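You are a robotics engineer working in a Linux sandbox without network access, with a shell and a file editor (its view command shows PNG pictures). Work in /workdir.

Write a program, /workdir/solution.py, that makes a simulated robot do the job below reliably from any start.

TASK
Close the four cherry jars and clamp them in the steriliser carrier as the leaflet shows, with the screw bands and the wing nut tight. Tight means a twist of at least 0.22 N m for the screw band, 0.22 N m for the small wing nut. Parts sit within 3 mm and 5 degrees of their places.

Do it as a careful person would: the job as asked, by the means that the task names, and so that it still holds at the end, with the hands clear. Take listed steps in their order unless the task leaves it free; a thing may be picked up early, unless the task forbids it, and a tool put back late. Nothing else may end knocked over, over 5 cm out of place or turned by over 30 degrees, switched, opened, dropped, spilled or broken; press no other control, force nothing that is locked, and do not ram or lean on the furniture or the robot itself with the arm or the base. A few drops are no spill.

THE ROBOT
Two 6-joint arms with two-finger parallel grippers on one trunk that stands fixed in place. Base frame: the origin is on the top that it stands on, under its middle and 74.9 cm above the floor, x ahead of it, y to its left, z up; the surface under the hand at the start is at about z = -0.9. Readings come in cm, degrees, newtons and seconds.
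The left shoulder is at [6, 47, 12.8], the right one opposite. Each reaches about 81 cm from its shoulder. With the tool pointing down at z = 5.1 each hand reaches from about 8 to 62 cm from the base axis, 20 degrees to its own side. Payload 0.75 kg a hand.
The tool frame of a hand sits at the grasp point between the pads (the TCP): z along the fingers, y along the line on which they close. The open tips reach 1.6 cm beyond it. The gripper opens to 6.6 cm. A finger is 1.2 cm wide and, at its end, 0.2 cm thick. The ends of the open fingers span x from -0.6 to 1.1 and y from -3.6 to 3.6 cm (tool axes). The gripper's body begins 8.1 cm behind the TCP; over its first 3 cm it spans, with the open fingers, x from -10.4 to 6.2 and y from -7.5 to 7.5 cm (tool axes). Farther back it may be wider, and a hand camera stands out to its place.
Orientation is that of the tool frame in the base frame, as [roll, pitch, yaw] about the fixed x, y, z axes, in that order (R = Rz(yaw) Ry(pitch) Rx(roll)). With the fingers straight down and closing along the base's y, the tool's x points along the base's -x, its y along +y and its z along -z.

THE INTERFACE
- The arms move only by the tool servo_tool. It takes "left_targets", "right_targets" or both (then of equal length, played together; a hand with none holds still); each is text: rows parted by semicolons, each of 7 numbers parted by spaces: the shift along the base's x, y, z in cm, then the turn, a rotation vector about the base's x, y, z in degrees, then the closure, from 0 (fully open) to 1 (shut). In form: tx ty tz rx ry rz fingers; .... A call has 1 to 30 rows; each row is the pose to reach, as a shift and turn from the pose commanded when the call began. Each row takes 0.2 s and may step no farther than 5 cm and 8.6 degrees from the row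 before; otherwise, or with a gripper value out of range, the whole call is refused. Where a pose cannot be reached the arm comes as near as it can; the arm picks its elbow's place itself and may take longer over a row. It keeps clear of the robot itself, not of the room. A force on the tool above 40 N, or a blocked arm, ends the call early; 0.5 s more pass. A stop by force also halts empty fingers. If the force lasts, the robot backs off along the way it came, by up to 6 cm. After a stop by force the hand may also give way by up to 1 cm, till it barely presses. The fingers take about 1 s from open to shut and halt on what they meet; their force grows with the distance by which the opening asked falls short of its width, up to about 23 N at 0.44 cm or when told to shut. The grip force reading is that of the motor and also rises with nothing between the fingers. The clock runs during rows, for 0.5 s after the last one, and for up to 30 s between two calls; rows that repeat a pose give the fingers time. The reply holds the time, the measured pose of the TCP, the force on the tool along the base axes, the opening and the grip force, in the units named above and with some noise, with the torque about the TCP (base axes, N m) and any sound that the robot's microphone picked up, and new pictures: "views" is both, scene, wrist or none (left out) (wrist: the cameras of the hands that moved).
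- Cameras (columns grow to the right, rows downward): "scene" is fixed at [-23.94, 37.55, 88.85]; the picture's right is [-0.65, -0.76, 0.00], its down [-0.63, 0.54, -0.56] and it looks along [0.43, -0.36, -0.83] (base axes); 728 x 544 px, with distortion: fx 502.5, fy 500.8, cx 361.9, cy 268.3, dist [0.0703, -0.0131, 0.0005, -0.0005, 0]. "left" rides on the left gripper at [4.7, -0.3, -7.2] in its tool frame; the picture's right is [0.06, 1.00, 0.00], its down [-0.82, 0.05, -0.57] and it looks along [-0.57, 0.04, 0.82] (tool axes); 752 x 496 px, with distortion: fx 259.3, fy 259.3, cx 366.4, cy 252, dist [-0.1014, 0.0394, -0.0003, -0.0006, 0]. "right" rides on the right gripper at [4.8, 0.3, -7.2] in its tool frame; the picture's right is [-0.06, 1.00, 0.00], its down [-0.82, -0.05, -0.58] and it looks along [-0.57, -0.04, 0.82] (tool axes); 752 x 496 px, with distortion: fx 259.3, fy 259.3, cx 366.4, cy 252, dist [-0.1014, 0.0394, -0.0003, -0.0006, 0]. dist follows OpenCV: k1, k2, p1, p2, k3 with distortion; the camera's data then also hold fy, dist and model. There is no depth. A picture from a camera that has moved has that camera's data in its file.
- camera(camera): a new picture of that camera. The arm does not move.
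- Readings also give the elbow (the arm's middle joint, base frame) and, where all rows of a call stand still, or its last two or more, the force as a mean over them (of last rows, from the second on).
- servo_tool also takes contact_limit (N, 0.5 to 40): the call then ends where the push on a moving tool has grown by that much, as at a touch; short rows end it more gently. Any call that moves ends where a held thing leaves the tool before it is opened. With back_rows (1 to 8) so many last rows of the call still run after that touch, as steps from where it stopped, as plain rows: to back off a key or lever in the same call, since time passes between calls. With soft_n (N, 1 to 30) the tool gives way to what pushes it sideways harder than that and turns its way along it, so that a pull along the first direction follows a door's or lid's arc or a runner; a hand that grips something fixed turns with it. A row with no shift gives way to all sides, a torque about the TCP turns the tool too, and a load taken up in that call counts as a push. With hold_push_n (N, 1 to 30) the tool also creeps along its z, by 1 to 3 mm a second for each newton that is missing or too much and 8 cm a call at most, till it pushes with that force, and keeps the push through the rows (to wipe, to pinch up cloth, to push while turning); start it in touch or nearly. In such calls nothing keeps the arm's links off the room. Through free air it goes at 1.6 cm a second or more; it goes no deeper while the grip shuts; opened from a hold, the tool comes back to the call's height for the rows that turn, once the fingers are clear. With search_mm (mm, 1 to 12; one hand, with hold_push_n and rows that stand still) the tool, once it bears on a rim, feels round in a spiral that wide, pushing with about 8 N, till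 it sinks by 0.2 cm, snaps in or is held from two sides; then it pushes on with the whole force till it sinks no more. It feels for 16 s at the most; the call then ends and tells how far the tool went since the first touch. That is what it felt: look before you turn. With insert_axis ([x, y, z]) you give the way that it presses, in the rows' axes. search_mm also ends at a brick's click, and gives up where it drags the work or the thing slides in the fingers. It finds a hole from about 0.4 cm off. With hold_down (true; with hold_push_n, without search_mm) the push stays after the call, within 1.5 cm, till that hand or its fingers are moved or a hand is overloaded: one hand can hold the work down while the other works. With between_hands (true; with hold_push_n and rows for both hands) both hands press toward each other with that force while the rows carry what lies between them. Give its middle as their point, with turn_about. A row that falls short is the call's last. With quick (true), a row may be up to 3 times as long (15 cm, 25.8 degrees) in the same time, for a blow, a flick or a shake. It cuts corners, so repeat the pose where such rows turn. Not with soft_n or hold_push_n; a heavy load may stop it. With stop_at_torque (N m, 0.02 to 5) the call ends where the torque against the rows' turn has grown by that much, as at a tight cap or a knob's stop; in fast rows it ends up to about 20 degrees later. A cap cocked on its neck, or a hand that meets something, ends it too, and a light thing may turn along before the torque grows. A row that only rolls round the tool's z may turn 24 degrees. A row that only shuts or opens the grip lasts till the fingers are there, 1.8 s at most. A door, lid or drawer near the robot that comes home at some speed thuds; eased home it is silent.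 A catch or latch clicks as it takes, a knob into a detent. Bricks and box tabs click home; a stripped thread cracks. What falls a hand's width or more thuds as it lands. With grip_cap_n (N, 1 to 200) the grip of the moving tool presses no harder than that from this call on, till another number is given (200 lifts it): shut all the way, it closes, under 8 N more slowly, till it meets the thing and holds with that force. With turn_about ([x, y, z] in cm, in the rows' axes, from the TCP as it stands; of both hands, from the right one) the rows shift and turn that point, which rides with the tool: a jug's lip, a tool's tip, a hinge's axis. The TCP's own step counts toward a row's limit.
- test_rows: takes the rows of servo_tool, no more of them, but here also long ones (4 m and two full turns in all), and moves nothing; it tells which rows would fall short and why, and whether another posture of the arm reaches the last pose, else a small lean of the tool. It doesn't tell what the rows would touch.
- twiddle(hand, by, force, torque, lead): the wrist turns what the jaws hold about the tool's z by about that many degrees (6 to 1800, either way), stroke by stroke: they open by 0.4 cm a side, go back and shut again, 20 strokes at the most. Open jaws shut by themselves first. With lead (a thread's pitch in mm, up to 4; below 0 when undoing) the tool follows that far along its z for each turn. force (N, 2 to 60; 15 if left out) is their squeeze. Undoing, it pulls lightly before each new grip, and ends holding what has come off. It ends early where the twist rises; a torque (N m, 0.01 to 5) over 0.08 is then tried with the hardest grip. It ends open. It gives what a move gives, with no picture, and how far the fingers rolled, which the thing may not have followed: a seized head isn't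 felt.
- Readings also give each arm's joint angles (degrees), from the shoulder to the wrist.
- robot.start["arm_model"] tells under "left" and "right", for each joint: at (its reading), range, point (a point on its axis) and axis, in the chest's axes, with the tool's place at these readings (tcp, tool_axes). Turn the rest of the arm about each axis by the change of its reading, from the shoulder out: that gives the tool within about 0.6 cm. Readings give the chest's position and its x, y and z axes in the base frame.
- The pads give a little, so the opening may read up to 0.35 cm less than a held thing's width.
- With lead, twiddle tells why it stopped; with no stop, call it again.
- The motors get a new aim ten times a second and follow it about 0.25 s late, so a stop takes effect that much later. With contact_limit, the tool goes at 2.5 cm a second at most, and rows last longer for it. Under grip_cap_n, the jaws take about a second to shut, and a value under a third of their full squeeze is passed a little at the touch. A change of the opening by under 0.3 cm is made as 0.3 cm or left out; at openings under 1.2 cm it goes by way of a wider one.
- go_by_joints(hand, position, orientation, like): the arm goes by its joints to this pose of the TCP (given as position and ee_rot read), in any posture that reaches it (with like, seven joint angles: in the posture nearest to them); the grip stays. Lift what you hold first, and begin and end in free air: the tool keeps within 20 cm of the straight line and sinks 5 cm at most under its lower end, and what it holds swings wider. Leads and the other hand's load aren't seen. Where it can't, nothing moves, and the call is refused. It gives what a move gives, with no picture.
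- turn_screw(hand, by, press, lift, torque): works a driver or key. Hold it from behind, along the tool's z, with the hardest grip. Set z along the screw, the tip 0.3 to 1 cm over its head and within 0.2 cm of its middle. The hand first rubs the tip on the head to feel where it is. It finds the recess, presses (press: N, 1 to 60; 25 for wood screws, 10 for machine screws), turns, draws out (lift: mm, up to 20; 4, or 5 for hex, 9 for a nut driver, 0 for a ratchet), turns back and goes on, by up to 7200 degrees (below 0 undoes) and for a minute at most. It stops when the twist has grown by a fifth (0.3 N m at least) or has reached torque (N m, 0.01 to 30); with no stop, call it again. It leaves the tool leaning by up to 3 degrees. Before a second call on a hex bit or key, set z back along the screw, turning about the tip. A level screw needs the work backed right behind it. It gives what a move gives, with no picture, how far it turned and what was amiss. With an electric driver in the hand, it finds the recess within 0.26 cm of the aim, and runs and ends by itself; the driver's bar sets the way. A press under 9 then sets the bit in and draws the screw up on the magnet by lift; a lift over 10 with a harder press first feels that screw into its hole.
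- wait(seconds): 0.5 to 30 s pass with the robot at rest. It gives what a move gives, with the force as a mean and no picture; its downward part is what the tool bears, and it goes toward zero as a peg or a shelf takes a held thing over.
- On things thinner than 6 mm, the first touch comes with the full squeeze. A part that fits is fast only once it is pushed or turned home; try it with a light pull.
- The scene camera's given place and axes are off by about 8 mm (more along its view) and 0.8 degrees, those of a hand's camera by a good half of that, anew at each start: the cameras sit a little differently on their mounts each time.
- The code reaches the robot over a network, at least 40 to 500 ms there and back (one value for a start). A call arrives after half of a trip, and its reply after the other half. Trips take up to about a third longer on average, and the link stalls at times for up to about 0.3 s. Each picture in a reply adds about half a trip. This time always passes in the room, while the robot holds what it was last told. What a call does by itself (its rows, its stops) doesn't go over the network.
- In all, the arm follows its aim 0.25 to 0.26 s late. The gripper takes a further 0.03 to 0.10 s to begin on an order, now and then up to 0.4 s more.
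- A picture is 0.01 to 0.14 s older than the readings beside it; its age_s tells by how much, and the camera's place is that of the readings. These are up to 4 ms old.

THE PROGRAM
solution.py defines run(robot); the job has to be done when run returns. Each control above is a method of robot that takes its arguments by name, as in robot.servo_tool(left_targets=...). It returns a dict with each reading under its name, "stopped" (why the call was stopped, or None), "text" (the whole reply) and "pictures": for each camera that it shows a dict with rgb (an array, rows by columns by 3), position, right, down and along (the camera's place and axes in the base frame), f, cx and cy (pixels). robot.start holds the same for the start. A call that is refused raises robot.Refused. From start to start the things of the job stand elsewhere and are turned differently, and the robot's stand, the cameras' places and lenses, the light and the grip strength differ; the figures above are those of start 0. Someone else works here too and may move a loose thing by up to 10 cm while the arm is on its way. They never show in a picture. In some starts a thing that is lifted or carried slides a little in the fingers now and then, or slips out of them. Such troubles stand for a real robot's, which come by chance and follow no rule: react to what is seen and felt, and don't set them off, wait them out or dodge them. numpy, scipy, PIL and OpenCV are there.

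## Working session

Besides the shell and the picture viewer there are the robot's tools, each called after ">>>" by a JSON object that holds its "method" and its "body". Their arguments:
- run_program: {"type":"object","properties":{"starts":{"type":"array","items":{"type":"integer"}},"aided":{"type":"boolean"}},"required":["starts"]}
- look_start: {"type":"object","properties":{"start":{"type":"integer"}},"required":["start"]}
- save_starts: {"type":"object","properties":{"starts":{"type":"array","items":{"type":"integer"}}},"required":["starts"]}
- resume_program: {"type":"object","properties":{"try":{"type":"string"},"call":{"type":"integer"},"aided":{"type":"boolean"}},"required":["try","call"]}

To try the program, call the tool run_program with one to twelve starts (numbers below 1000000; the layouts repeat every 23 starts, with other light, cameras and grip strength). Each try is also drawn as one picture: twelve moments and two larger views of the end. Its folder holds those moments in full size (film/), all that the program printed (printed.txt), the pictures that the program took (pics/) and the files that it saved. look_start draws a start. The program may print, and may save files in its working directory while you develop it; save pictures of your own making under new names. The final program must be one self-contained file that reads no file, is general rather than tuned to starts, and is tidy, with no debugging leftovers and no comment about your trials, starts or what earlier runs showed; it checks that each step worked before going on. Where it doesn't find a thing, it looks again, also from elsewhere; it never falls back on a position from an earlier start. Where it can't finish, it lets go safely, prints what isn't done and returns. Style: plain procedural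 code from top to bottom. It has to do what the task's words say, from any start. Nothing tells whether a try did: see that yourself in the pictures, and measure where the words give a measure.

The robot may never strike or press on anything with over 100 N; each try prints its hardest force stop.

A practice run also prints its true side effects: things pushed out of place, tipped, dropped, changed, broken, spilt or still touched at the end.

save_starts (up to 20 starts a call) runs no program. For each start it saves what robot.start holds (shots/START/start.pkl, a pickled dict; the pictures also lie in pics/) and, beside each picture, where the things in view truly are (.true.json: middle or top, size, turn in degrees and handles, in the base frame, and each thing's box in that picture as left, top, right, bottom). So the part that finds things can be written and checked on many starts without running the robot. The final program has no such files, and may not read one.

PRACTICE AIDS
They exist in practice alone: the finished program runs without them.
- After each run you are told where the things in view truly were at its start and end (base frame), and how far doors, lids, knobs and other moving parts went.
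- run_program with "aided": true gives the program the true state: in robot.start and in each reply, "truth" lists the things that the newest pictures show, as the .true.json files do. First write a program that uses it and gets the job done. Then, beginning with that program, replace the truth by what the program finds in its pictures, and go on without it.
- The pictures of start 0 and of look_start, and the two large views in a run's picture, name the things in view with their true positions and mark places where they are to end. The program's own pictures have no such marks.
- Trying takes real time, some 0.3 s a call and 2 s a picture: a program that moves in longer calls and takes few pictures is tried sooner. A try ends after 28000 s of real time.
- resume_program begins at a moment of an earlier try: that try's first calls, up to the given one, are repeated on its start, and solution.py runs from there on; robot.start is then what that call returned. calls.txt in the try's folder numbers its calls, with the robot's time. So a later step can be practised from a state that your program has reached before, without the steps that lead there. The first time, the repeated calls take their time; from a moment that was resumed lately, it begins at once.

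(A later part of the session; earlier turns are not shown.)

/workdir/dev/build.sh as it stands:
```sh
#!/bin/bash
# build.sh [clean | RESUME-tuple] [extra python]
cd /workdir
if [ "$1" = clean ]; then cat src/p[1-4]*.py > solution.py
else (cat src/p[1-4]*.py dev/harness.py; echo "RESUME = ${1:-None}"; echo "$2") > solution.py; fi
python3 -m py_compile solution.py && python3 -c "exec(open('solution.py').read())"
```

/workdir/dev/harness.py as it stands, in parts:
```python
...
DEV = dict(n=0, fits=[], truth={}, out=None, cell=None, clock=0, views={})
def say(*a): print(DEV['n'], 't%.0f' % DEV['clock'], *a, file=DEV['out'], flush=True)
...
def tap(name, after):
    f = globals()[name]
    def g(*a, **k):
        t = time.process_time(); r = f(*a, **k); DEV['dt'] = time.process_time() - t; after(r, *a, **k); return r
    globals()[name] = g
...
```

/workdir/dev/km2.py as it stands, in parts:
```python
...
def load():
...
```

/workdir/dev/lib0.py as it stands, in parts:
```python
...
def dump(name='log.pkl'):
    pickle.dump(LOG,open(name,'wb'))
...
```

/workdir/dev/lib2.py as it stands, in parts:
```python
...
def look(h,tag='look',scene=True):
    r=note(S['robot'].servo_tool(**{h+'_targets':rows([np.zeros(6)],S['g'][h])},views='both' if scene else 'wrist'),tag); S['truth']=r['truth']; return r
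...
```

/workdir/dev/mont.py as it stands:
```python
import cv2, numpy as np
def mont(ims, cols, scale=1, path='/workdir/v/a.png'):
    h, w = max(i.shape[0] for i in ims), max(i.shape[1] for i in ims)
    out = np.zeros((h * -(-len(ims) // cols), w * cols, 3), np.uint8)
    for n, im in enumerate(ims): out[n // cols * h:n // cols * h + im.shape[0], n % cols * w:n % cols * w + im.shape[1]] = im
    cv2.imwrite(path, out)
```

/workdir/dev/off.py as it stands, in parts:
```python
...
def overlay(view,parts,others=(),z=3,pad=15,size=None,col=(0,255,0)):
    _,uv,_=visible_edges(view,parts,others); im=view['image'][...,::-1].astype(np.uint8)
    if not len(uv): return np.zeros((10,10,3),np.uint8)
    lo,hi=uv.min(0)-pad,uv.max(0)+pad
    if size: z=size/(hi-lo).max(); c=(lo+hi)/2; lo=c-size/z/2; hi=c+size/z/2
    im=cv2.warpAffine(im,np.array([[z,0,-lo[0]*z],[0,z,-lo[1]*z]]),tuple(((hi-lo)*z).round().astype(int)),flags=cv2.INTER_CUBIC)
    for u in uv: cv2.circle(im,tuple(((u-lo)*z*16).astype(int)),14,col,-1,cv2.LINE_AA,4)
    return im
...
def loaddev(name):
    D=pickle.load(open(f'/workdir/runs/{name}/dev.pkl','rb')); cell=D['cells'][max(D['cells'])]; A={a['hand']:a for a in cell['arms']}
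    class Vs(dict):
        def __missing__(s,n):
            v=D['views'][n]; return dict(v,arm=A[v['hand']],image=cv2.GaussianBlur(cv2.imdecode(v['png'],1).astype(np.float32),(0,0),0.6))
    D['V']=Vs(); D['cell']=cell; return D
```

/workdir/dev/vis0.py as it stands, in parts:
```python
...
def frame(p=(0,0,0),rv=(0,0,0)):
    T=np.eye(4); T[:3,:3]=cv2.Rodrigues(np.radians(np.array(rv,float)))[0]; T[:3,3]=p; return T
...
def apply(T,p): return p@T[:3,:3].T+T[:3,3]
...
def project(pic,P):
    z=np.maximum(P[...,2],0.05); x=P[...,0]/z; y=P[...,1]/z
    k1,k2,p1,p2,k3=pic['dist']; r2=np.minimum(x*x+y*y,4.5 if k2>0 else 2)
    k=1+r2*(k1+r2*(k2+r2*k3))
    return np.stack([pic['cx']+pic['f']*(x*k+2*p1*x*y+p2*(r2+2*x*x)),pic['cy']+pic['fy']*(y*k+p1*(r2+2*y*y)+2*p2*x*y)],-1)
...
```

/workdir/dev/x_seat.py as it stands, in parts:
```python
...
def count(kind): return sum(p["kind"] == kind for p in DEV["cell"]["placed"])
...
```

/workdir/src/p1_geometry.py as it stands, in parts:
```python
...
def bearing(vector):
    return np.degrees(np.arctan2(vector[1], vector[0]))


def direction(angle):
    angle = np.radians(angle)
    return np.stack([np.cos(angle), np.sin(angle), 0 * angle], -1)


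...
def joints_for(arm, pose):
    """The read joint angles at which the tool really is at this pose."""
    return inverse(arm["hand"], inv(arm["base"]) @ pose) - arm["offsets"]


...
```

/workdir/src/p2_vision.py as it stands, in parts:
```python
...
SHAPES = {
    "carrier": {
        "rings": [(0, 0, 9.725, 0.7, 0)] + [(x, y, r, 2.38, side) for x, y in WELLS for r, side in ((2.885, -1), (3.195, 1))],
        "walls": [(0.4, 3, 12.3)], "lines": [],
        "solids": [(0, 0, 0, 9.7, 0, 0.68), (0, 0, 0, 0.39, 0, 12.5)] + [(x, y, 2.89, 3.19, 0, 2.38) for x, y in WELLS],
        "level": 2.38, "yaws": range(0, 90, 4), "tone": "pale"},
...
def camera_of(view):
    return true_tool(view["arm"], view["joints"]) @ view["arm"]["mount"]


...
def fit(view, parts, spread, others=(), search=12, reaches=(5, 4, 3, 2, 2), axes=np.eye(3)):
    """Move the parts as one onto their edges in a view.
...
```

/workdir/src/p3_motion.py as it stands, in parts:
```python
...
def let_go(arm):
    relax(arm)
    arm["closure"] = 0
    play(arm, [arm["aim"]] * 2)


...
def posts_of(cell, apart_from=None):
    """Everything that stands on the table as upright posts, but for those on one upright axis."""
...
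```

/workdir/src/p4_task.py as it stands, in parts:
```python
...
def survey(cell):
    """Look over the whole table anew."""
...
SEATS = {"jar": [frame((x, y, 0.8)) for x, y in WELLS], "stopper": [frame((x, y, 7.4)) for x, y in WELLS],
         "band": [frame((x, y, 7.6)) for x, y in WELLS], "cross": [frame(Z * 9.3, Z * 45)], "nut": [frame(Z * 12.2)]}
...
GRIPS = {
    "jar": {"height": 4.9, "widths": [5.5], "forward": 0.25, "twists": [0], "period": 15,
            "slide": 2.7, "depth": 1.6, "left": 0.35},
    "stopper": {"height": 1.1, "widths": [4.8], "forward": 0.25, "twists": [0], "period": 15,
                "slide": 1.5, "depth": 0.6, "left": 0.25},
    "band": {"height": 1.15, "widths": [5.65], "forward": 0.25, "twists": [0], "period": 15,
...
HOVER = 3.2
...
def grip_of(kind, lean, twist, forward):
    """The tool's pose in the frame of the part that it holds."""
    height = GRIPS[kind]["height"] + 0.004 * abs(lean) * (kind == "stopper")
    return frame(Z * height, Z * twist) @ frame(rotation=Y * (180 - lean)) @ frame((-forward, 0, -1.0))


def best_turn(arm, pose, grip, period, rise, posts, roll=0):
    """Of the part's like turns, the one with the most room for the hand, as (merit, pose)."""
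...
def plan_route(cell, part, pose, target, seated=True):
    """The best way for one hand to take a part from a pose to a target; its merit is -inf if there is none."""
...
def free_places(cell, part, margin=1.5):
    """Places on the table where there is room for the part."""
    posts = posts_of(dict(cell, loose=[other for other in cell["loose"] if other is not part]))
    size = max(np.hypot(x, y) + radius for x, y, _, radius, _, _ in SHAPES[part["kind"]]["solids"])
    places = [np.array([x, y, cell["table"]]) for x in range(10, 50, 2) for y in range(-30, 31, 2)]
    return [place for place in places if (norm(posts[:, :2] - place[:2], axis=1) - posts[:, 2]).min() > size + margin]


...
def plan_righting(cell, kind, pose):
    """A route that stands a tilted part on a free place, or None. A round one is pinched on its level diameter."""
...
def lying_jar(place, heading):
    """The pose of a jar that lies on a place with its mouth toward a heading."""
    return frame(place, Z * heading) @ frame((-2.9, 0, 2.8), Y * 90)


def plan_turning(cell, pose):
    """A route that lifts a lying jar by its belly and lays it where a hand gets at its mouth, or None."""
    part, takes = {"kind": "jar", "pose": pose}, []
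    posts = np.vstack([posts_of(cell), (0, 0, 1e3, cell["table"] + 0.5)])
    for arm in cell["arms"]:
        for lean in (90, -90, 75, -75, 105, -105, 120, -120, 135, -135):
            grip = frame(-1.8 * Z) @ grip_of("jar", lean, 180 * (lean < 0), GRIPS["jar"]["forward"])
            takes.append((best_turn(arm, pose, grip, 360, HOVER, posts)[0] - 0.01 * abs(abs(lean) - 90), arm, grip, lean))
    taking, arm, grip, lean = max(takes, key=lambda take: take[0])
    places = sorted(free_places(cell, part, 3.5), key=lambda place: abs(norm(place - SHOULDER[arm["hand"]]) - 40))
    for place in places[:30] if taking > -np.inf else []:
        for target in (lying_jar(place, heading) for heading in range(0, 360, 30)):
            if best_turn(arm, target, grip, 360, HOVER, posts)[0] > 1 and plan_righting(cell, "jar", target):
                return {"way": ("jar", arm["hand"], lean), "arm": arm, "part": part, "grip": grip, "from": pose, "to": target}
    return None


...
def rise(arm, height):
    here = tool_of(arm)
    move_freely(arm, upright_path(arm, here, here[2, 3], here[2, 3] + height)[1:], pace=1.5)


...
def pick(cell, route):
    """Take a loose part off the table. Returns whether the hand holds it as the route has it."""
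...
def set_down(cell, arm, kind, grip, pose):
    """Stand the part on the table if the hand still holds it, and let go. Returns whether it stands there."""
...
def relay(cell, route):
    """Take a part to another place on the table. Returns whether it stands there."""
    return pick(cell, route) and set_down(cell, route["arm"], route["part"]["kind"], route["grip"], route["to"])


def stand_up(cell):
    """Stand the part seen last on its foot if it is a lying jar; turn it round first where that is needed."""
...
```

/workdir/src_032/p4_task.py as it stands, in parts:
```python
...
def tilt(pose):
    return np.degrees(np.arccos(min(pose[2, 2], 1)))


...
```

```bash
cd /workdir; python3 - <<'E'
s=open('src/p4_task.py').read()
def rep(a,b):
    global s
    assert s.count(a)==1,(a,s.count(a)); s=s.replace(a,b)
rep('''            grip = frame(-1.8 * Z) @ grip_of("jar", lean, 180 * (lean < 0), GRIPS["jar"]["forward"])
            takes.append((best_turn(arm, pose, grip, 360, HOVER, posts)[0] - 0.01 * abs(abs(lean) - 90), arm, grip, lean))
''','''            for twist in (0, 15, -15):
                grip = frame(-1.8 * Z) @ grip_of("jar", lean, twist + 180 * (lean < 0), GRIPS["jar"]["forward"])
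                cost = 0.01 * abs(abs(lean) - 90) + 0.03 * abs(twist)
                takes.append((best_turn(arm, pose, grip, 360, HOVER, posts)[0] - cost, arm, grip, lean))
''')
open('src/p4_task.py','w').write(s)
E
cd dev; OMP_NUM_THREADS=1 python3 t69.py | cut -c1-100 | awk '/^None|Counter/'
cat > t71.py <<'E'
from off import *
for f in ("p3_motion","p4_task"): exec(open(f"/workdir/src/{f}.py").read())
D=loaddev('049_start79')
for n in (138,207):
    P=[f for f in D['fits'] if f['n']==n and tilt(f['pose'])>60][0]['pose']; c=D['cells'][n]; r=plan_turning(c,P); print(r and (r['way'],r['to'][:3,2:],joints_for(r['arm'],r['from']@r['grip']),plan_righting(c,'jar',r['to'])['merit']))
E
python3 t71.py
cat > x_lay2.py <<'E'
for nm in ('set_down', 'grasp', 'close_in'): tap(nm, lambda r, *a, nm=nm, **k: say(nm.upper(), r))
tap('recognise', lambda r, *a, **k: say('RECOGNISE', None if r is None else (r[:3, 3], r[:3, 2])))
tap('plan_turning', lambda r, cell, pose: say('TURNING', r and (r['way'], r['to'][:2, 3], r['to'][:2, 2])))
tap('survey', lambda r, cell: say('TRUTH', sorted({(t['name'].split()[-1], *np.round(t['centre'], 0).tolist(), t['tilt']) for n, v in list(DEV['views'].items())[-12:] for t in v['truth'] if t['tilt'] > 5 and 'leaf' not in t['name']})))
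def lay(cell, rng):
    """lay a jar down, then turn it to a heading from which it can't be righted directly"""
    posts = np.vstack([posts_of(cell), (0, 0, 1e3, cell["table"] + 0.5)]); out = DEV['out']; DEV['out'] = open('/dev/null', 'w')
    for _ in range(60):
        part = rng.choice([p for p in cell["loose"] if p["kind"] == "jar"])
        fp = free_places(cell, {"kind": "jar"}, 4); place = fp[rng.integers(len(fp))]
        r = plan_righting(cell, "jar", lying_jar(place, rng.uniform(0, 360)))
        if r:
            m, start = best_turn(r["arm"], part["pose"], r["grip"], 15, HOVER, posts_of(cell, part["pose"][:3, 3]))
            if m > 0.8: break
    DEV['out'] = out
    if not relay(cell, dict(r, part=part, to=r["from"], **{"from": start})): return place
    pose = cell["loose"].pop()["pose"]; DEV['out'] = open('/dev/null', 'w'); t = plan_turning(cell, pose)
    for _ in range(200 if t else 0):
        goal = fp[rng.integers(len(fp))]; target = lying_jar(goal, rng.uniform(0, 360))
        if best_turn(t["arm"], target, t["grip"], 360, HOVER, posts)[0] > 1 and not plan_righting(cell, "jar", target):
            DEV['out'] = out; ok = relay(cell, dict(t, to=target)); say("LAY", ok, target[:3, 3], target[:3, 2]); return goal if ok else place
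    DEV['out'] = out; say("LAY only", pose[:3, 3], pose[:3, 2])
    return place
def any_route(cell, part): return max((plan_route(cell, part, part["pose"], cell["carrier"] @ s) for s in SEATS[part["kind"]]), key=lambda r: r["merit"])
def fit_all(cell, kind):
    if kind != "jar": return
    rng = np.random.default_rng(int(abs(cell["carrier"][0, 3]) * 1000))
    for _ in range(2):
        place = lay(cell, rng)
        survey(cell)
        for k in range(3):
            part = min([p for p in cell["loose"] if p["kind"] == "jar"], key=lambda p: norm(p["pose"][:3, 3] - place))
            route = any_route(cell, part)
            if "arm" in route and pick(cell, route): set_down(cell, route["arm"], kind, route["grip"], route["from"]); break
            lying = tilt(cell["loose"][-1]["pose"]) > 45
            stand_up(cell); survey(cell)
            if lying: break
    for kind in ("nut", "cross", "band"):
        for k in range(3):
            parts = [p for p in cell["loose"] if p["kind"] == kind]
            if not parts or "arm" not in (route := any_route(cell, parts[0])) or not pick(cell, route): break
            rise(route["arm"], rng.uniform(3, 12)); let_go(route["arm"]); say("DROP", kind); look(route["arm"]); survey(cell)
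            if any(kind in t['name'] and t['tilt'] > 5 for n, v in list(DEV['views'].items())[-12:] for t in v['truth']):
                for p in [p for p in cell["loose"] if p["kind"] == kind][:1]:
                    if kind != "band" and "arm" in (route := any_route(cell, p)) and pick(cell, route): set_down(cell, route["arm"], kind, route["grip"], route["from"])
                break
E
cd ..; dev/build.sh None "$(cat dev/x_lay2.py)"; grep -h "left the tool" runs/*/trace.txt | sed -E 's/^[0-9]+ t[0-9]+ //' | grep '^!!' | cut -c1-70 | sort | uniq -c
```

```text
None 040_start36 [21. 46.] 89 None 0.6
None 049_start78 [22. 28.] 215 None 0.7
None 049_start78 [16. 34.] 313 None 0.6
None 049_start78 [18. 37.] 271 None 0.9
None 049_start78 [45. 54.] 7 None 0.6
None 049_start79 [14. 36.] 191 None 0.0
None 049_start81 [21. 48.] 317 None 0.4
Counter({'direct': 73, 'turned': 48, None: 7})
(('jar', 'left', -105), array([[ 1.  , 31.1 ],
       [ 0.  , 22.  ],
       [ 0.  ,  1.99]]), array([-54.96,  -0.66, 135.36,   2.38,  59.38,  -1.29]), 2.6825477392239)
(('jar', 'left', -105), array([[ 1.  , 31.1 ],
       [ 0.  , 22.  ],
       [ 0.  ,  1.99]]), array([-54.94,  -0.76, 135.38,   2.29,  59.45,  -1.53]), 2.6825477392239)
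      1 !! insert>dab>settle stopped in row 2 (right hand): the held thing lef
      1 !! pick>look stopped in row 1 (right hand): the held thing left the to
      1 !! pick>turn_over>travel stopped in row 15 (left hand): the held thing
      1 !! pick>turn_over>travel stopped in row 5 (left hand): the held thing 
      1 !! relay>set_down>travel stopped in row 5 (left hand): the held thing 
      1 !! relay>set_down>travel stopped in row 8 (left hand): the held thing 
      1 !! screw_home>run_down>turn_by stopped in row 15 (left hand): the held
      1 !! search_seats>travel stopped in row 5 (left hand): the held thing le
      1 !! travel stopped in row 10 (left hand): the held thing left the tool;
      1 !! travel stopped in row 10 (right hand): the held thing left the tool
      1 !! travel stopped in row 11 (right hand): the held thing left the tool
      1 !! travel stopped in row 5 (left hand): the held thing left the tool; 
      1 !! travel stopped in row 5 (right hand): the held thing left the tool;
      1 !! travel stopped in row 6 (left hand): the held thing left the tool; 
      1 !! travel stopped in row 6 (right hand): the held thing left the tool;
      1 !! travel stopped in row 7 (left hand): the held thing left the tool; 
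```

```bash
cd /workdir; python3 - <<'E'
s=open('src/p4_task.py').read()
a='''            for twist in (0, 15, -15):
                grip = frame(-1.8 * Z) @ grip_of("jar", lean, twist + 180 * (lean < 0), GRIPS["jar"]["forward"])
                cost = 0.01 * abs(abs(lean) - 90) + 0.03 * abs(twist)
                takes.append((best_turn(arm, pose, grip, 360, HOVER, posts)[0] - cost, arm, grip, lean))
'''
b='''            grip = frame(-1.8 * Z) @ grip_of("jar", lean, 180 * (lean < 0), GRIPS["jar"]["forward"])
            takes.append((best_turn(arm, pose, grip, 360, HOVER, posts)[0] - 0.01 * abs(abs(lean) - 90), arm, grip, lean))
'''
assert a in s; open('src/p4_task.py','w').write(s.replace(a,b))
E
dev/build.sh None "$(cat dev/x_lay2.py)"; grep -l "search_seats>travel stopped" runs/*/trace.txt
```

```text
runs/041_start48/trace.txt
```

>>> {"method": "run_program", "body": {"starts": [79,67,64,60], "aided": true}}

```text
start 79: the program ran to its end; ended at 1163 s after 621 calls; force stops 0; side effects: none; picture: runs/050_start79/film.png
truly, at the start (base frame, cm): small cherry jar middle [32.7, 17.1, 3.0], turned 91.0 degrees; glass stopper middle [41.1, -17.7, 0.4], turned -170.0 degrees; small cherry jar middle [19.1, 29.4, 3.0], turned 103.0 degrees; glass stopper middle [6.7, -30.7, 0.4], turned -145.0 degrees; small cherry jar middle [50.1, 3.9, 3.0], turned 58.0 degrees; glass stopper middle [47.6, -6.6, 0.4], turned 169.0 degrees; small cherry jar middle [22.1, 39.0, 3.0], turned 158.0 degrees; glass stopper middle [31.0, -13.3, 0.4], turned 109.0 degrees; hold-down cross middle [50.0, 22.8, 0.5], turned -150.0 degrees; screw band middle [20.8, -29.0, 0.3], turned -142.0 degrees; screw band middle [53.0, -17.3, 0.3], turned -143.0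 degrees; screw band middle [43.7, -28.4, 0.3], turned 27.0 degrees; screw band middle [31.6, -30.0, 0.3], turned -46.0 degrees; small wing nut middle [46.8, 43.5, 0.3], turned 152.0 degrees; steriliser carrier middle [32.9, 2.5, 5.7], turned -96.0 degrees; leaflet middle [75.6, -9.4, 12.7], turned -93.0 degrees
truly, at the end (base frame, cm): 
Done: the jars are closed and clamped.

start 67: the program ran to its end; ended at 1019 s after 539 calls; force stops 0; side effects: none; picture: runs/050_start67/film.png
truly, at the start (base frame, cm): small cherry jar middle [17.7, 18.8, 3.4], turned -151.0 degrees; glass stopper middle [33.6, -43.7, 0.7], turned -45.0 degrees; small cherry jar middle [16.0, 29.4, 3.4], turned -134.0 degrees; glass stopper middle [27.6, -24.3, 0.7], turned 104.0 degrees; small cherry jar middle [33.0, 13.8, 3.4], turned 118.0 degrees; glass stopper middle [42.2, -31.7, 0.7], turned -125.0 degrees; small cherry jar middle [29.0, 23.5, 3.4], turned -110.0 degrees; glass stopper middle [52.2, -10.5, 0.7], turned -67.0 degrees; hold-down cross middle [48.9, 18.3, 0.9], turned -121.0 degrees; screw band middle [24.3, -40.9, 0.6], turned 122.0 degrees; screw band middle [10.3, -11.7, 0.6], turned -11.0 degrees; screw band middle [51.3, 0.5, 0.6], turned 62.0 degrees; screw band middle [6.7, -29.8, 0.6], turned -68.0 degrees; small wing nut middle [38.7, 38.7, 0.7], turned -68.0 degrees; steriliser carrier middle [28.7, -3.7, 6.0], turned -94.0 degrees; leaflet middle [70.3, 2.3, 13.0], turned -94.0 degrees
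truly, at the end (base frame, cm): small cherry jar middle [33.0, 30.2, 3.4], turned -67.0 degrees; glass stopper middle [33.6, -43.7, 0.7], turned -45.0 degrees; small cherry jar middle [16.0, 29.4, 3.4], turned -134.0 degrees; glass stopper middle [27.6, -24.3, 0.7], turned 104.0 degrees; small cherry jar middle [33.0, 13.8, 3.4], turned 118.0 degrees; glass stopper middle [42.2, -31.7, 0.7], turned -125.0 degrees; small cherry jar middle [29.0, 23.5, 3.4], turned -110.0 degrees; hold-down cross middle [48.7, 18.6, 0.9], turned -120.0 degrees; screw band middle [24.3, -40.9, 0.6], turned 122.0 degrees; screw band middle [10.3, -11.7, 0.6], turned -11.0 degrees; screw band middle [49.9, -0.6, 0.6], turned 62.0 degrees; screw band middle [6.7, -29.8, 0.6], turned -68.0 degrees; small wing nut middle [38.7, 38.7, 0.7], turned -68.0 degrees
Done: the jars are closed and clamped.

start 64: the program ran to its end; ended at 1121 s after 597 calls; force stops 0; side effects: none; picture: runs/050_start64/film.png
truly, at the start (base frame, cm): small cherry jar middle [32.3, 21.2, 2.9], turned -171.0 degrees; glass stopper middle [10.9, -2.4, 0.3], turned -101.0 degrees; small cherry jar middle [9.4, 12.7, 2.9], turned 117.0 degrees; glass stopper middle [36.4, -17.3, 0.3], turned 119.0 degrees; small cherry jar middle [36.8, 50.5, 2.9], turned 142.0 degrees; glass stopper middle [54.4, 15.6, 0.3], turned -144.0 degrees; small cherry jar middle [18.2, 34.7, 2.9], turned 23.0 degrees; glass stopper middle [54.7, -20.9, 0.3], turned -176.0 degrees; hold-down cross middle [49.5, 37.1, 0.4], turned -91.0 degrees; screw band middle [26.8, -23.2, 0.1], turned 90.0 degrees; screw band middle [28.7, -37.5, 0.1], turned -74.0 degrees; screw band middle [13.8, -17.2, 0.1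], turned -7.0 degrees; screw band middle [47.0, -13.0, 0.1], turned -2.0 degrees; small wing nut middle [23.5, 49.8, 0.2], turned 71.0 degrees; steriliser carrier middle [31.6, 4.5, 5.6], turned -91.0 degrees; leaflet middle [73.5, 6.6, 12.6], turned -91.0 degrees
truly, at the end (base frame, cm): small cherry jar middle [31.8, 21.3, 2.9], turned -171.0 degrees; glass stopper middle [10.9, -2.4, 0.3], turned -101.0 degrees; small cherry jar middle [46.2, 21.5, 2.1], turned -145.0 degrees; glass stopper middle [36.4, -17.3, 0.3], turned 119.0 degrees; small cherry jar middle [36.8, 50.5, 2.9], turned 142.0 degrees; glass stopper middle [54.4, 15.6, 0.3], turned -144.0 degrees; small cherry jar middle [18.2, 34.7, 2.9], turned 23.0 degrees; glass stopper middle [54.7, -20.9, 0.3], turned -176.0 degrees; hold-down cross middle [49.0, 37.3, 0.4], turned -90.0 degrees; screw band middle [26.8, -23.2, 0.1], turned 90.0 degrees; screw band middle [28.7, -37.5, 0.1], turned -74.0 degrees; screw band middle [13.8, -17.2, 0.1], turned -7.0 degrees; screw band middle [39.8, -11.2, 0.1], turned 108.0 degrees; small wing nut middle [26.3, 46.9, 0.2], turned 6.0 degrees
Done: the jars are closed and clamped.

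start 60: the program ran to its end; ended at 1065 s after 583 calls; force stops 0; side effects: none; picture: runs/050_start60/film.png
truly, at the start (base frame, cm): small cherry jar middle [45.4, 16.3, 3.4], turned -165.0 degrees; glass stopper middle [15.1, -7.3, 0.8], turned -27.0 degrees; small cherry jar middle [20.6, 47.4, 3.4], turned -68.0 degrees; glass stopper middle [4.8, -25.2, 0.8], turned 161.0 degrees; small cherry jar middle [34.2, 39.8, 3.4], turned 109.0 degrees; glass stopper middle [51.8, -6.1, 0.8], turned -51.0 degrees; small cherry jar middle [32.3, 30.7, 3.4], turned -85.0 degrees; glass stopper middle [36.6, -19.5, 0.8], turned -4.0 degrees; hold-down cross middle [52.2, 33.6, 0.9], turned 90.0 degrees; screw band middle [28.0, -25.4, 0.7], turned -80.0 degrees; screw band middle [19.2, -17.2, 0.7], turned 115.0 degrees; screw band middle [47.7, 5.2, 0.7], turned 61.0 degrees; screw band middle [33.1, -5.1, 0.7], turned -97.0 degrees; small wing nut middle [16.3, 23.9, 0.7], turned -65.0 degrees; steriliser carrier middle [29.5, 10.1, 6.1], turned -92.0 degrees; leaflet middle [73.9, 15.7, 13.1], turned -99.0 degrees
truly, at the end (base frame, cm): 
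Done: the jars are closed and clamped.
```

```bash
cd /workdir; for s in 79 67 64 60; do echo == $s; grep -E "!!|LAY|TURNING|SET_DOWN|TRUTH|DROP|Error|fit .*recognise|CLOSE_IN False|RECOGNISE None" runs/050_start$s/trace.txt | sed -E 's/ t[0-9]+ / /; s/fit (\S+) jar .*share/\1/; s/TRUE .* tilt/tilt/' | cut -c1-110 | tr '\n' '|'; echo; done
```

```text
== 79
53  relay>pick>recognise 0.72 tilt 0|76 SET_DOWN True|78  relay>pick>recognise 0.68 tilt 90|93 SET_DOWN True|93 LAY True [16.53 -5.41  1.92] [-0.87  0.49  0.  ]|117 TRUTH [('jar', 13.0, -4.0, 2.0, 90)]|119  pick>recognise 0.40 tilt 90|119  pick>recognise 0.65 tilt 90|119 TURNING (('jar', 'left', -90), array([31.1, 22. ]), array([1., 0.]))|122  relay>pick>recognise 0.74 tilt 90|140 SET_DOWN True|142  relay>pick>recognise 1.00 tilt 90|158 SET_DOWN True|183 TRUTH []|185  relay>pick>recognise 0.63 tilt 0|204 SET_DOWN True|206  relay>pick>recognise 0.72 tilt 90|222 SET_DOWN True|222 LAY True [17.72 -4.34  1.92] [-0.59  0.81  0.  ]|246 TRUTH [('jar', 14.0, -2.0, 2.0, 90)]|248  pick>recognise 0.42 tilt 90|248  pick>recognise 0.60 tilt 90|248 TURNING (('jar', 'right', 90), array([  9.1, -10. ]), array([1., 0.]))|251  relay>pick>recognise 0.68 tilt 90|269 SET_DOWN True|271  relay>pick>recognise 0.72 tilt 90|290 SET_DOWN True|314 TRUTH []|329 DROP nut|355 TRUTH [('nut', 49.0, 48.0, 0.0, 146)]|375 SET_DOWN True|389 DROP cross|415 TRUTH [('nut', 48.0, 48.0, 0.0, 146)]|427 !! let_go None {'heard': 'thud'}|427 DROP cross|453 TRUTH [('nut', 48.0, 48.0, 0.0, 146)]|465 DROP cross|491 TRUTH [('nut', 48.0, 48.0, 0.0, 146)]|510 DROP band|535 TRUTH []|551 DROP band|576 TRUTH []|592 DROP band|617 TRUTH []|
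== 67
53  relay>pick>recognise 0.73 tilt 0|73 SET_DOWN True|76  relay>pick>recognise 0.75 tilt 90|91 SET_DOWN True|91 LAY True [12.27 15.8   2.41] [-0.78 -0.62  0.  ]|116 TRUTH [('jar', 9.0, 14.0, 3.0, 90)]|118  pick>recognise 0.51 tilt 90|118  pick>recognise 0.69 tilt 90|120  relay>pick>recognise 1.00 tilt 90|135 SET_DOWN True|160 TRUTH []|162  relay>pick>recognise 0.81 tilt 0|180 SET_DOWN True|182  relay>pick>recognise 0.72 tilt 90|197 SET_DOWN True|197 LAY True [17.11 17.71  2.41] [1.  0.1 0. ]|222 TRUTH [('jar', 20.0, 18.0, 3.0, 90)]|224  pick>recognise 0.46 tilt 90|224  pick>recognise 0.63 tilt 90|224 TURNING (('jar', 'left', 90), array([21.45,  9.49]), array([-0.5 ,  0.87]))|226  relay>pick>recognise 0.70 tilt 90|243 SET_DOWN True|245  relay>pick>recognise 0.90 tilt 90|261 SET_DOWN True|286 TRUTH []|302 DROP cross|328 TRUTH []|341 DROP cross|367 TRUTH []|383 DROP cross|409 TRUTH []|427 DROP band|453 TRUTH []|466 !! let_go None {'heard': 'thud'}|466 DROP band|491 TRUTH []|510 !! let_go None {'heard': 'thud'}|510 DROP band|535 TRUTH []|
== 64
53  relay>pick>recognise 0.93 tilt 0|74 SET_DOWN True|77  relay>pick>recognise 0.75 tilt 90|94 SET_DOWN True|94 LAY True [44.37 24.4   1.96] [ 0.56 -0.83  0.  ]|119 TRUTH [('jar', 46.0, 22.0, 2.0, 90)]|121  pick>recognise 0.45 tilt 90|121  pick>recognise 0.43 tilt 90|121 RECOGNISE None|146 TRUTH [('jar', 46.0, 22.0, 2.0, 90)]|148  pick>recognise 0.43 tilt 90|148  pick>recognise 0.49 tilt 90|148 RECOGNISE None|173 TRUTH [('jar', 46.0, 22.0, 2.0, 90)]|175  pick>recognise 0.82 tilt 0|191 SET_DOWN True|193  relay>pick>recognise 0.71 tilt 0|198 CLOSE_IN False|200 SET_DOWN False|225 TRUTH [('jar', 46.0, 22.0, 2.0, 90)]|227  pick>recognise 0.76 tilt 0|241 SET_DOWN True|254 !! let_go None {'heard': 'thud'}|254 DROP nut|280 TRUTH [('jar',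 46.0, 22.0, 2.0, 90)]|292 DROP nut|318 TRUTH [('jar', 46.0, 22.0, 2.0, 90)]|330 DROP nut|356 TRUTH [('jar', 46.0, 22.0, 2.0, 90)]|370 DROP cross|396 TRUTH [('jar', 46.0, 22.0, 2.0, 90)]|408 !! let_go None {'heard': 'thud'}|408 DROP cross|434 TRUTH [('jar', 46.0, 22.0, 2.0, 90)]|449 DROP cross|475 TRUTH [('jar', 46.0, 22.0, 2.0, 90)]|491 DROP band|516 TRUTH [('jar', 46.0, 22.0, 2.0, 90)]|530 !! let_go None {'heard': 'thud'}|530 DROP band|555 TRUTH [('jar', 46.0, 22.0, 2.0, 90)]|568 DROP band|593 TRUTH [('band', 40.0, -11.0, 0.0, 180), ('jar', 46.0, 22.0, 2.0, 90)]|
== 60
52  relay>pick>recognise 0.70 tilt 0|66 SET_DOWN True|68  relay>pick>recognise 0.74 tilt 90|82 SET_DOWN True|82 LAY True [14.05 12.05  2.47] [-0.71 -0.71  0.  ]|107 TRUTH [('jar', 11.0, 10.0, 3.0, 90)]|109  pick>recognise 0.42 tilt 90|109  pick>recognise 0.60 tilt 90|109 TURNING (('jar', 'right', -75), array([ 37.1, -30. ]), array([1., 0.]))|112  relay>pick>recognise 0.66 tilt 90|127 SET_DOWN True|129  relay>pick>recognise 0.78 tilt 90|144 SET_DOWN True|168 TRUTH []|170  relay>pick>recognise 0.65 tilt 0|172 CLOSE_IN False|174 SET_DOWN False|199 TRUTH []|201  pick>recognise 0.78 tilt 0|215 SET_DOWN True|229 !! let_go None {'heard': 'thud'}|229 DROP nut|255 TRUTH []|268 DROP nut|294 TRUTH []|307 !! let_go None {'heard': 'thud'}|307 DROP nut|333 TRUTH []|346 !! let_go None {'heard': 'thud'}|346 DROP cross|372 TRUTH []|387 !! let_go None {'heard': 'thud'}|387 DROP cross|413 TRUTH []|425 !! let_go None {'heard': 'thud'}|425 DROP cross|451 TRUTH []|470 DROP band|496 TRUTH []|512 DROP band|537 TRUTH []|553 DROP band|579 TRUTH []|
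```

```bash
cd /workdir/dev; awk '$1>=286 && $1<=294' ../runs/050_start67/trace.txt | cut -c1-330; awk '$1>=193 && $1<=198' ../runs/050_start64/trace.txt | cut -c1-200;  awk '$1>=355 && $1<=368' ../runs/050_start79/trace.txt | grep -E "fit|GRASP|RECOG|shut" | cut -c1-200; cat > t72.py <<'E'
from off import *
ims=[]
for run,ns,name in (('050_start64',(121,148),'jar'),('050_start79',None,'nut')):
    D=loaddev(run)
    for n in ns or [n for n in D['views'] if 355<n<372][:3]+[n for n in D['views'] if 314<n<329][:3]:
        v=D['V'][n]; t=[t for t in v['truth'] if name in t['name'] and (t['tilt']>5 or name=='nut')][0]; c=project(v,camera_of(v),np.array(t['centre'])); w=int(2800/norm(t['centre']-camera_of(v)[:3,3]))
        ims.append(cv2.resize(cv2.getRectSubPix(v['image'][...,::-1].astype(np.uint8),(w,w),tuple(c)),(350,350),interpolation=cv2.INTER_CUBIC))
mont(ims,4)
E
python3 t72.py
```

```text
286 t582   . l survey>scan>look 1 [28.01 42.18 30.96] tl [ 0.2 -0.2] q5 -15.4 F [2.8, -1.9, 1.4] Tz 0.08 w 6.58 0.1  
286 t582 PARTS cpu 7.5 [('leaflet', 61.6, 3.0), ('stopper', 28.0, -24.4), ('stopper', 42.4, -32.0), ('stopper', 33.8, -43.8), ('stopper', 52.6, -10.8), ('cross', 49.8, 18.0), ('jar', 16.8, 29.4), ('jar', 33.6, 13.6), ('jar', 33.8, 30.2), ('jar', 29.6, 23.2), ('band', 52.0, 0.2), ('band', 24.4, -41.0), ('band', 7.0, -29.8), ('ban
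286 t582 TRUTH []
287 t594   . l pick>travel 11 [48.97 20.2  14.79] tl [ 0.5 -7. ] q5 42.9 F [-5.9, 2.8, -1.2] Tz 0.06 w 6.58 0.0  
288 t595   . l pick>look 1 [48.99 20.19 14.79] tl [ 0.5 -7. ] q5 42.9 F [-4.6, 2.5, -0.9] Tz 0.07 w 6.58 0.1  
288 t595 RECOGNISE (array([49.6 , 18.  , -0.39]), array([0., 0., 1.]))
288 t595  fit pick>close_in cross [49.66 17.99 -0.42] yaw -121 d [ 0.06 -0.01 -0.03  0.03  0.01 -1.  ] share 0.99 TRUE [48.9, 18.3] -0.2 yaw -121.0 tilt 0
289 t597   . l pick>close_in 5 [49.83 17.58  5.76] tl [ 2.5 -8.2] q5 43.5 F [0.9, -0.9, 2.3] Tz 0.06 w 6.58 0.0  
290 t598   . l pick>close_in>look 1 [49.83 17.58  5.73] tl [ 2.5 -8.2] q5 43.5 F [1.5, 0.6, 2.9] Tz 0.0 w 6.58 0.0  
290 t598  fit pick>close_in cross [49.66 18.01 -0.38] yaw -121 d [-0.01  0.02  0.04  0.04 -0.02 -0.03] share 0.95 TRUE [48.9, 18.3] -0.2 yaw -121.0 tilt 0
291 t599   . l pick>close_in>settle 2 [49.56 17.74  5.57] tl [ 1.7 -7.8] q5 43.9 F [3.5, -3.1, -0.5] Tz 0.04 w 6.58 0.0  
292 t600   . l pick>close_in>settle 2 [49.81 17.87  5.66] tl [ 2.3 -7.3] q5 43.5 F [1.5, 0.1, 0.5] Tz -0.08 w 6.58 0.0  
293 t601   . l pick>close_in>settle 2 [49.6  17.87  5.72] tl [ 1.5 -7.3] q5 43.5 F [-5.5, 3.1, -0.4] Tz 0.02 w 6.58 0.1  
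294 t603   . l pick>close_in>settle 4 [49.83 17.73  2.57] tl [ 2.4 -7.8] q5 44.0 F [1.1, -0.9, 2.5] Tz 0.06 w 6.58 0.0  
193 t402   . l relay>pick>look 1 [31.97 31.94 18.92] tl [11.9 44.9] q5 -129.8 F [-0.1, 0.8, -0.2] Tz -0.07 w 6.56 0.1  
193 t402  fit relay>pick>recognise jar [36.98 51.13 -0.95] yaw 75 d [ 1.38  1.93 -0.11  0.02  0.    0.01] share 0.71 TRUE [36.8, 50.5] -0.7 yaw 142.0 tilt 0
193 t402 RECOGNISE (array([36.98, 51.13, -0.95]), array([ 0., -0.,  1.]))
193 t402  fit relay>pick>close_in jar [37.   51.2  -0.99] yaw 75 d [ 0.02  0.07 -0.04  0.01  0.    0.  ] share 0.70 TRUE [36.8, 50.5] -0.7 yaw 142.0 tilt 0
194 t406   . l relay>pick>close_in 11 [37.23 50.22  8.98] tl [12.6 45.1] q5 -133.0 F [-0.3, -1.4, 2.5] Tz 0.03 w 6.56 0.1  
195 t407   . l pick>close_in>look 1 [37.23 50.23  8.98] tl [12.7 45.1] q5 -133.0 F [1.2, -0.6, 2.4] Tz 0.06 w 6.56 0.0  
195 t407  fit relay>pick>close_in jar [37.06 51.   -0.85] yaw 75 d [ 0.07 -0.2   0.14  0.02 -0.   -0.03] share 0.37 TRUE [36.8, 50.5] -0.7 yaw 142.0 tilt 0
196 t408   . l pick>close_in>settle 2 [36.88 50.41  9.05] tl [12.2 45.3] q5 -132.9 F [3.9, -1.1, -2.7] Tz -0.08 w 6.56 0.0  
197 t410   . l pick>close_in>settle 4 [36.77 50.36  5.67] tl [12.4 45.4] q5 -139.9 F [0.3, -0.3, 2.3] Tz 0.03 w 6.56 0.0  
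198 t411   . l pick>close_in>look 1 [36.77 50.36  5.67] tl [12.4 45.4] q5 -139.9 F [0.8, -0.2, 1.1] Tz 0.03 w 6.56 0.0  
198 t411  fit relay>pick>close_in jar [37.06 51.   -0.83] yaw 75 d [ 0.    0.01  0.01  0.02 -0.   -0.04] share 0.24 TRUE [36.8, 50.5] -0.7 yaw 142.0 tilt 0
198 t411 CLOSE_IN False
357 t721 RECOGNISE (array([49.2 , 48.6 , -0.88]), array([0., 0., 1.]))
357 t721  fit pick>close_in nut [49.2  48.67 -0.9 ] yaw -28 d [ 0.    0.07 -0.01 -0.    0.    2.09] share 0.51 TRUE [49.0, 48.3] -0.9 yaw 153.0 tilt 146
359 t724  fit pick>close_in nut [49.25 48.6  -0.91] yaw -28 d [ 0.05 -0.07 -0.01 -0.    0.   -0.37] share 0.38 TRUE [49.0, 48.3] -0.9 yaw 153.0 tilt 146
366 t732  fit pick>close_in nut [49.36 48.55 -0.92] yaw -29 d [ 0.11 -0.05 -0.01 -0.    0.   -0.33] share 0.36 TRUE [49.0, 48.3] -0.9 yaw 153.0 tilt 146
367 t734   . l close_in>grasp>shut 1 [49.42 48.54  2.13] tl [ 0.1 -0.1] q5 49.6 F [0.8, -0.7, 0.6] Tz 0.0 w 2.05 22.3  
368 t735   . l close_in>grasp>shut 2 [49.42 48.54  2.13] tl [ 0.1 -0.1] q5 49.6 F [0.0, 0.4, 0.3] Tz -0.03 w 2.05 22.1  
368 t735 GRASP True
```

View /workdir/v/a.png

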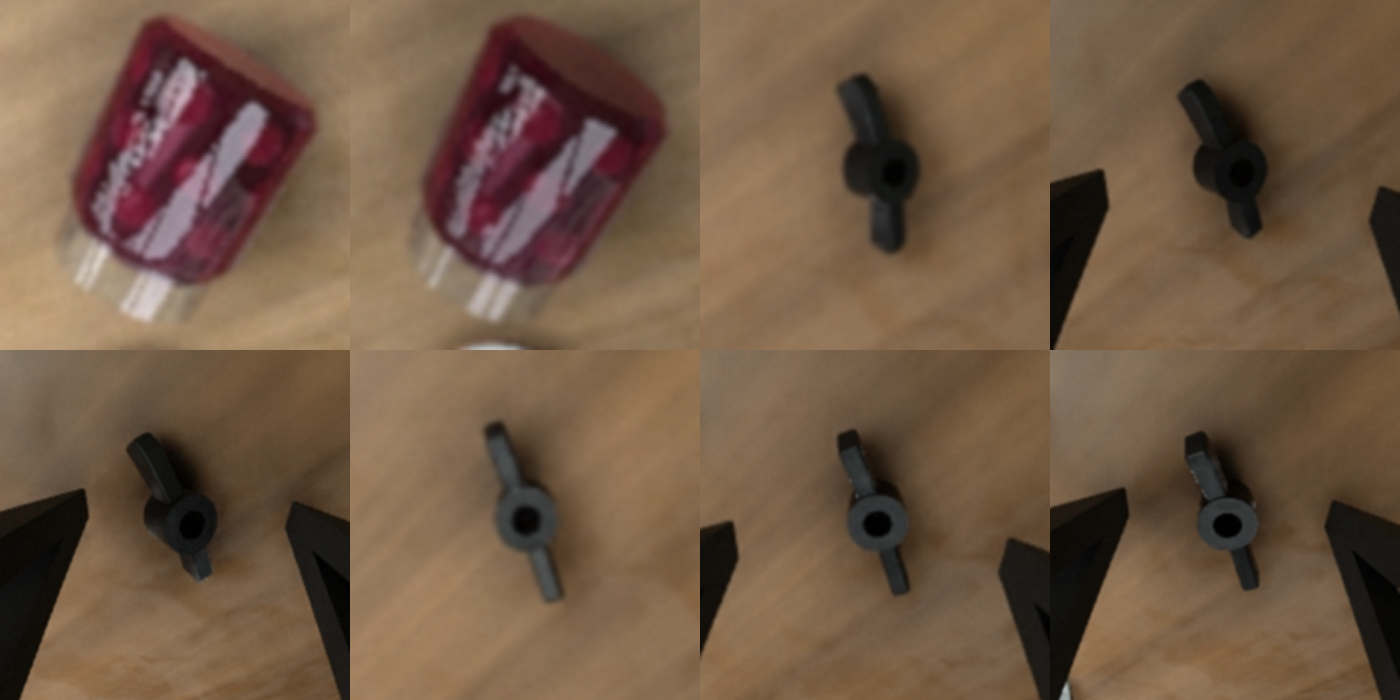

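```bash
cd /workdir/dev; grep "PARTS" ../runs/050_start67/trace.txt | grep -o "^[0-9]* \|('nut'[^)]*)" | tr '\n' ' '; echo; cat > t73.py <<'E'
from off import *
S=[]
for run in ('049_start79','049_start72','049_start78','049_start81','050_start79','050_start67','050_start64','050_start60'):
    D=loaddev(run); A={a['hand']:a for a in D['cell']['arms']}
    close={f['n']:f for f in D['fits'][::-1] if f['where'].endswith('recognise')}
    rng=np.random.default_rng(0)
    for n,v in D['views'].items():
        if n<50: continue
        v=dict(v,arm=A[v['hand']]); cam=camera_of(v)
        for t in v['truth']:
            if 'jar' not in t['name']: continue
            c=np.array(t['centre']); uv=project(v,cam,c); isclose=n in close and norm(apply(close[n]['parts'][0]['pose'],2.9*Z)[:2]+1.4-c[:2])<3
            if isclose or (t['tilt']>60 and 25<cam[2,3] and norm(c-cam[:3,3])<38 and 150<uv[0]<600 and 40<uv[1]<190):
                S.append(dict(run=run,n=n,v=v,t=t,close=isclose,table=D['cell']['table']))
pickle.dump(S,open('/tmp/t73.pkl','wb'))
import collections; print(collections.Counter((s['close'],s['t']['tilt']>60) for s in S)); print([s['t'] for s in S if s['t']['tilt']>60][0])
print(sorted({(s['run'],*s['t']['centre'][:2],s['t']['yaw']) for s in S if s['t']['tilt']>60}))
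E
python3 t73.py
```

```text
50  ('nut', 39.6, 38.6) 116  ('nut', 39.6, 38.6) 160  ('nut', 39.6, 38.4) 222  ('nut', 39.6, 38.6) 286  ('nut', 39.6, 38.6) 328  ('nut', 39.6, 38.4) 367  ('nut', 39.6, 38.6) 409  ('nut', 39.6, 38.6) 453  ('nut', 39.6, 38.4) 491  ('nut', 39.6, 38.6) 535  ('nut', 39.6, 38.6) 
Counter({(True, False): 28, (True, True): 27, (False, True): 24})
{'name': 'small cherry jar', 'centre': [15.0, 35.3, 2.2], 'size': [5.6, 5.6, 7.2], 'yaw': 34.0, 'tilt': 90, 'foot_top_z': [-1.7, 6.1]}
[('049_start79', 15.0, 35.3, 34.0), ('050_start60', 9.8, 12.4, -152.0), ('050_start60', 11.3, 9.7, -45.0), ('050_start60', 40.4, -30.7, 89.0), ('050_start64', 10.1, 29.1, -177.0), ('050_start64', 46.2, 21.5, -145.0), ('050_start67', 8.8, 14.2, -51.0), ('050_start67', 13.1, 5.2, 27.0), ('050_start67', 16.0, 16.4, 129.0), ('050_start67', 19.1, 12.4, -151.0), ('050_start67', 20.0, 18.4, 96.0), ('050_start79', 12.3, -10.2, 90.0), ('050_start79', 13.3, -3.9, -120.0), ('050_start79', 14.4, -2.2, -145.0), ('050_start79', 14.5, 0.5, -35.0), ('050_start79', 15.2, -9.9, -51.0), ('050_start79', 34.6, 22.5, 90.0)]
```

```bash
cd /workdir/dev; cat > t74.py <<'E'
from off import *
import re,glob
for f in ("p3_motion","p4_task"): exec(open(f"/workdir/src/{f}.py").read())
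from multiprocessing import Pool
S=pickle.load(open('/tmp/t73.pkl','rb'))
H={('049_start79',15.0):124,('050_start64',46.2):-55}
for s in S:
    if s['close'] and s['t']['tilt']>60 and (s['run'],s['t']['centre'][0]) not in H:
        l=[l for l in open(f"../runs/{s['run']}/trace.txt") if l.startswith(f"{s['n']} ") and 'RECOGNISE' in l][0]
        b=bearing(np.array(re.findall(r'array\(\[(.*?)\]',l)[1].split(','),float)); H[s['run'],s['t']['centre'][0]]=max((s['t']['yaw']+90,s['t']['yaw']-90),key=lambda a:np.cos(np.radians(a-b)))
V={'jar':SHAPES['jar']}
exec(sys.argv[1])
SHAPES.update(V)
def work(i):
    s=S[i]; v=dict(s['v'],image=cv2.GaussianBlur(cv2.imdecode(s['v']['png'],1).astype(np.float32),(0,0),0.6)); h=H.get((s['run'],s['t']['centre'][0]),0) if s['t']['tilt']>60 else 0
    place=np.r_[s['t']['centre'][:2],s['table']]-0.7*direction(h)*(s['t']['tilt']>60); out=[]
    for k in V:
        F=[fit(v,[dict(kind=k,pose=lying_jar(place,a))],[0.7,0.7,0.1,0.1,0.1,10],search=18)[:2] for a in range(0,360,15)]
        c=np.array([p[:3,2]@direction(h) for p,_ in F]); sh=np.array([x for _,x in F])
        out.append([sh[m].max(initial=0) for m in (c>.95,c<-.95,abs(c)<=.95)])
    e=camera_of(v)[:3,3]-place-2.8*Z
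    return s['t']['tilt']>60,s['close'],np.degrees(np.arccos(e@direction(h)/norm(e))),np.array(out)
with Pool(2) as P: R=P.map(work,range(len(S)))
for j,k in enumerate(V):
    U=np.array([r[3][j].max() for r in R if not r[0]]); print(k,'upright max',np.sort(U)[-4:])
    for close in (1,0):
        L=np.array([[*r[3][j],r[2]] for r in R if r[0] and r[1]==close]); m=L[:,0]-L[:,1:3].max(1); o=np.argsort(m)[:6]
        print('  close',close,'right min',np.sort(L[:,0])[:5],'margin',m[o],'at',L[o,3].round(),'mean %.2f'%m.mean())
E
time OMP_NUM_THREADS=1 python3 t74.py "
J=SHAPES['jar']; body=[(0,0,0,2.68,0.1,5.5)]
V['a']=dict(rings=[(0,0,2.7,0.05,0),(0,0,2.48,5.66,0)],walls=[(2.8,.5,5.2),(2.5,5.8,7.2)],lines=[],solids=body)
V['b']=dict(rings=[(0,0,2.8,0.3,1),(0,0,2.45,0,0),(0,0,2.48,5.66,0),(0,0,2.5,7.2,-1)],walls=[(2.8,.5,5.2)]+[(2.5,5.8,7.2)]*3,lines=[],solids=[(0,0,0,2.78,0.3,5.3),(0,0,0,2.4,0.02,5.6)])
"
```

```text
jar upright max [0.41 0.41 0.53 0.6 ]
  close 1 right min [0.43 0.45 0.47 0.52 0.53] margin [-0.04  0.01  0.02  0.02  0.04  0.05] at [ 86. 103.  80.  99.  34. 102.] mean 0.13
  close 0 right min [0.45 0.49 0.5  0.5  0.52] margin [-0.1  -0.09 -0.05 -0.03 -0.02  0.  ] at [106. 106. 112. 113. 106. 113.] mean 0.07
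a upright max [0.5  0.51 0.52 0.63]
  close 1 right min [0.45 0.52 0.54 0.58 0.65] margin [-0.18 -0.16 -0.12 -0.08 -0.05 -0.04] at [110. 103.  80. 103.  87.  99.] mean 0.04
  close 0 right min [0.52 0.52 0.55 0.57 0.58] margin [-0.19 -0.15 -0.13 -0.12 -0.11 -0.11] at [111. 111. 106. 106. 112. 106.] mean -0.06
b upright max [0.42 0.44 0.46 0.6 ]
  close 1 right min [0.41 0.45 0.5  0.7  0.71] margin [-0.09 -0.08 -0.08 -0.04  0.14  0.16] at [99. 99. 34. 90. 63. 52.] mean 0.25
  close 0 right min [0.47 0.7  0.71 0.72 0.74] margin [-0.02  0.1   0.17  0.18  0.2   0.22] at [106.  98.  74.  82.  85. 112.] mean 0.23
real	1m11.758s
user	2m11.179s
sys	0m9.117s
```

```bash
cd /workdir/dev; cat >> t74.py <<'E'
ims=[]
for s,r in zip(S,R):
    x=r[3][-1]
    if (r[0] and x[0]-x[1:].max()<0.05) or (not r[0] and x.max()>.55):
        v=dict(s['v'],image=cv2.GaussianBlur(cv2.imdecode(s['v']['png'],1).astype(np.float32),(0,0),0.6)); h=H.get((s['run'],s['t']['centre'][0]),0); print(s['run'],s['n'],x,s['t']['centre'],h)
        ims.append(overlay(v,[dict(kind=list(V)[-1],pose=lying_jar(np.r_[s['t']['centre'][:2],s['table']]-0.7*direction(h),h))],size=300,pad=30))
if ims: mont(ims,3)
E
sed -i "s/^V={'jar':SHAPES\['jar'\]}/V={}/" t74.py; OMP_NUM_THREADS=1 python3 t74.py "
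V['b']=dict(rings=[(0,0,2.8,0.3,1),(0,0,2.45,0,0),(0,0,2.48,5.66,0),(0,0,2.5,7.2,-1)],walls=[(2.8,.5,5.2)]+[(2.5,5.8,7.2)]*3,lines=[],solids=[(0,0,0,2.78,0.3,5.3),(0,0,0,2.4,0.02,5.6)])
"
```

```text
b upright max [0.42 0.44 0.46 0.6 ]
  close 1 right min [0.41 0.45 0.5  0.7  0.71] margin [-0.09 -0.08 -0.08 -0.04  0.14  0.16] at [99. 99. 34. 90. 63. 52.] mean 0.25
  close 0 right min [0.47 0.7  0.71 0.72 0.74] margin [-0.02  0.1   0.17  0.18  0.2   0.22] at [106.  98.  74.  82.  85. 112.] mean 0.23
050_start79 271 [0.77 0.85 0.55] [12.3, -10.2, 2.2] 0.0
050_start67 118 [0.5  0.58 0.42] [8.8, 14.2, 2.6] -141.0
050_start67 224 [0.45 0.5  0.34] [20.0, 18.4, 2.6] 6.0
050_start67 226 [0.41 0.5  0.28] [20.0, 18.4, 2.6] 6.0
050_start64 117 [0.47 0.48 0.39] [46.2, 21.5, 2.1] -55
050_start64 193 [0.36 0.41 0.6 ] [36.8, 50.5, 2.9] 0
```

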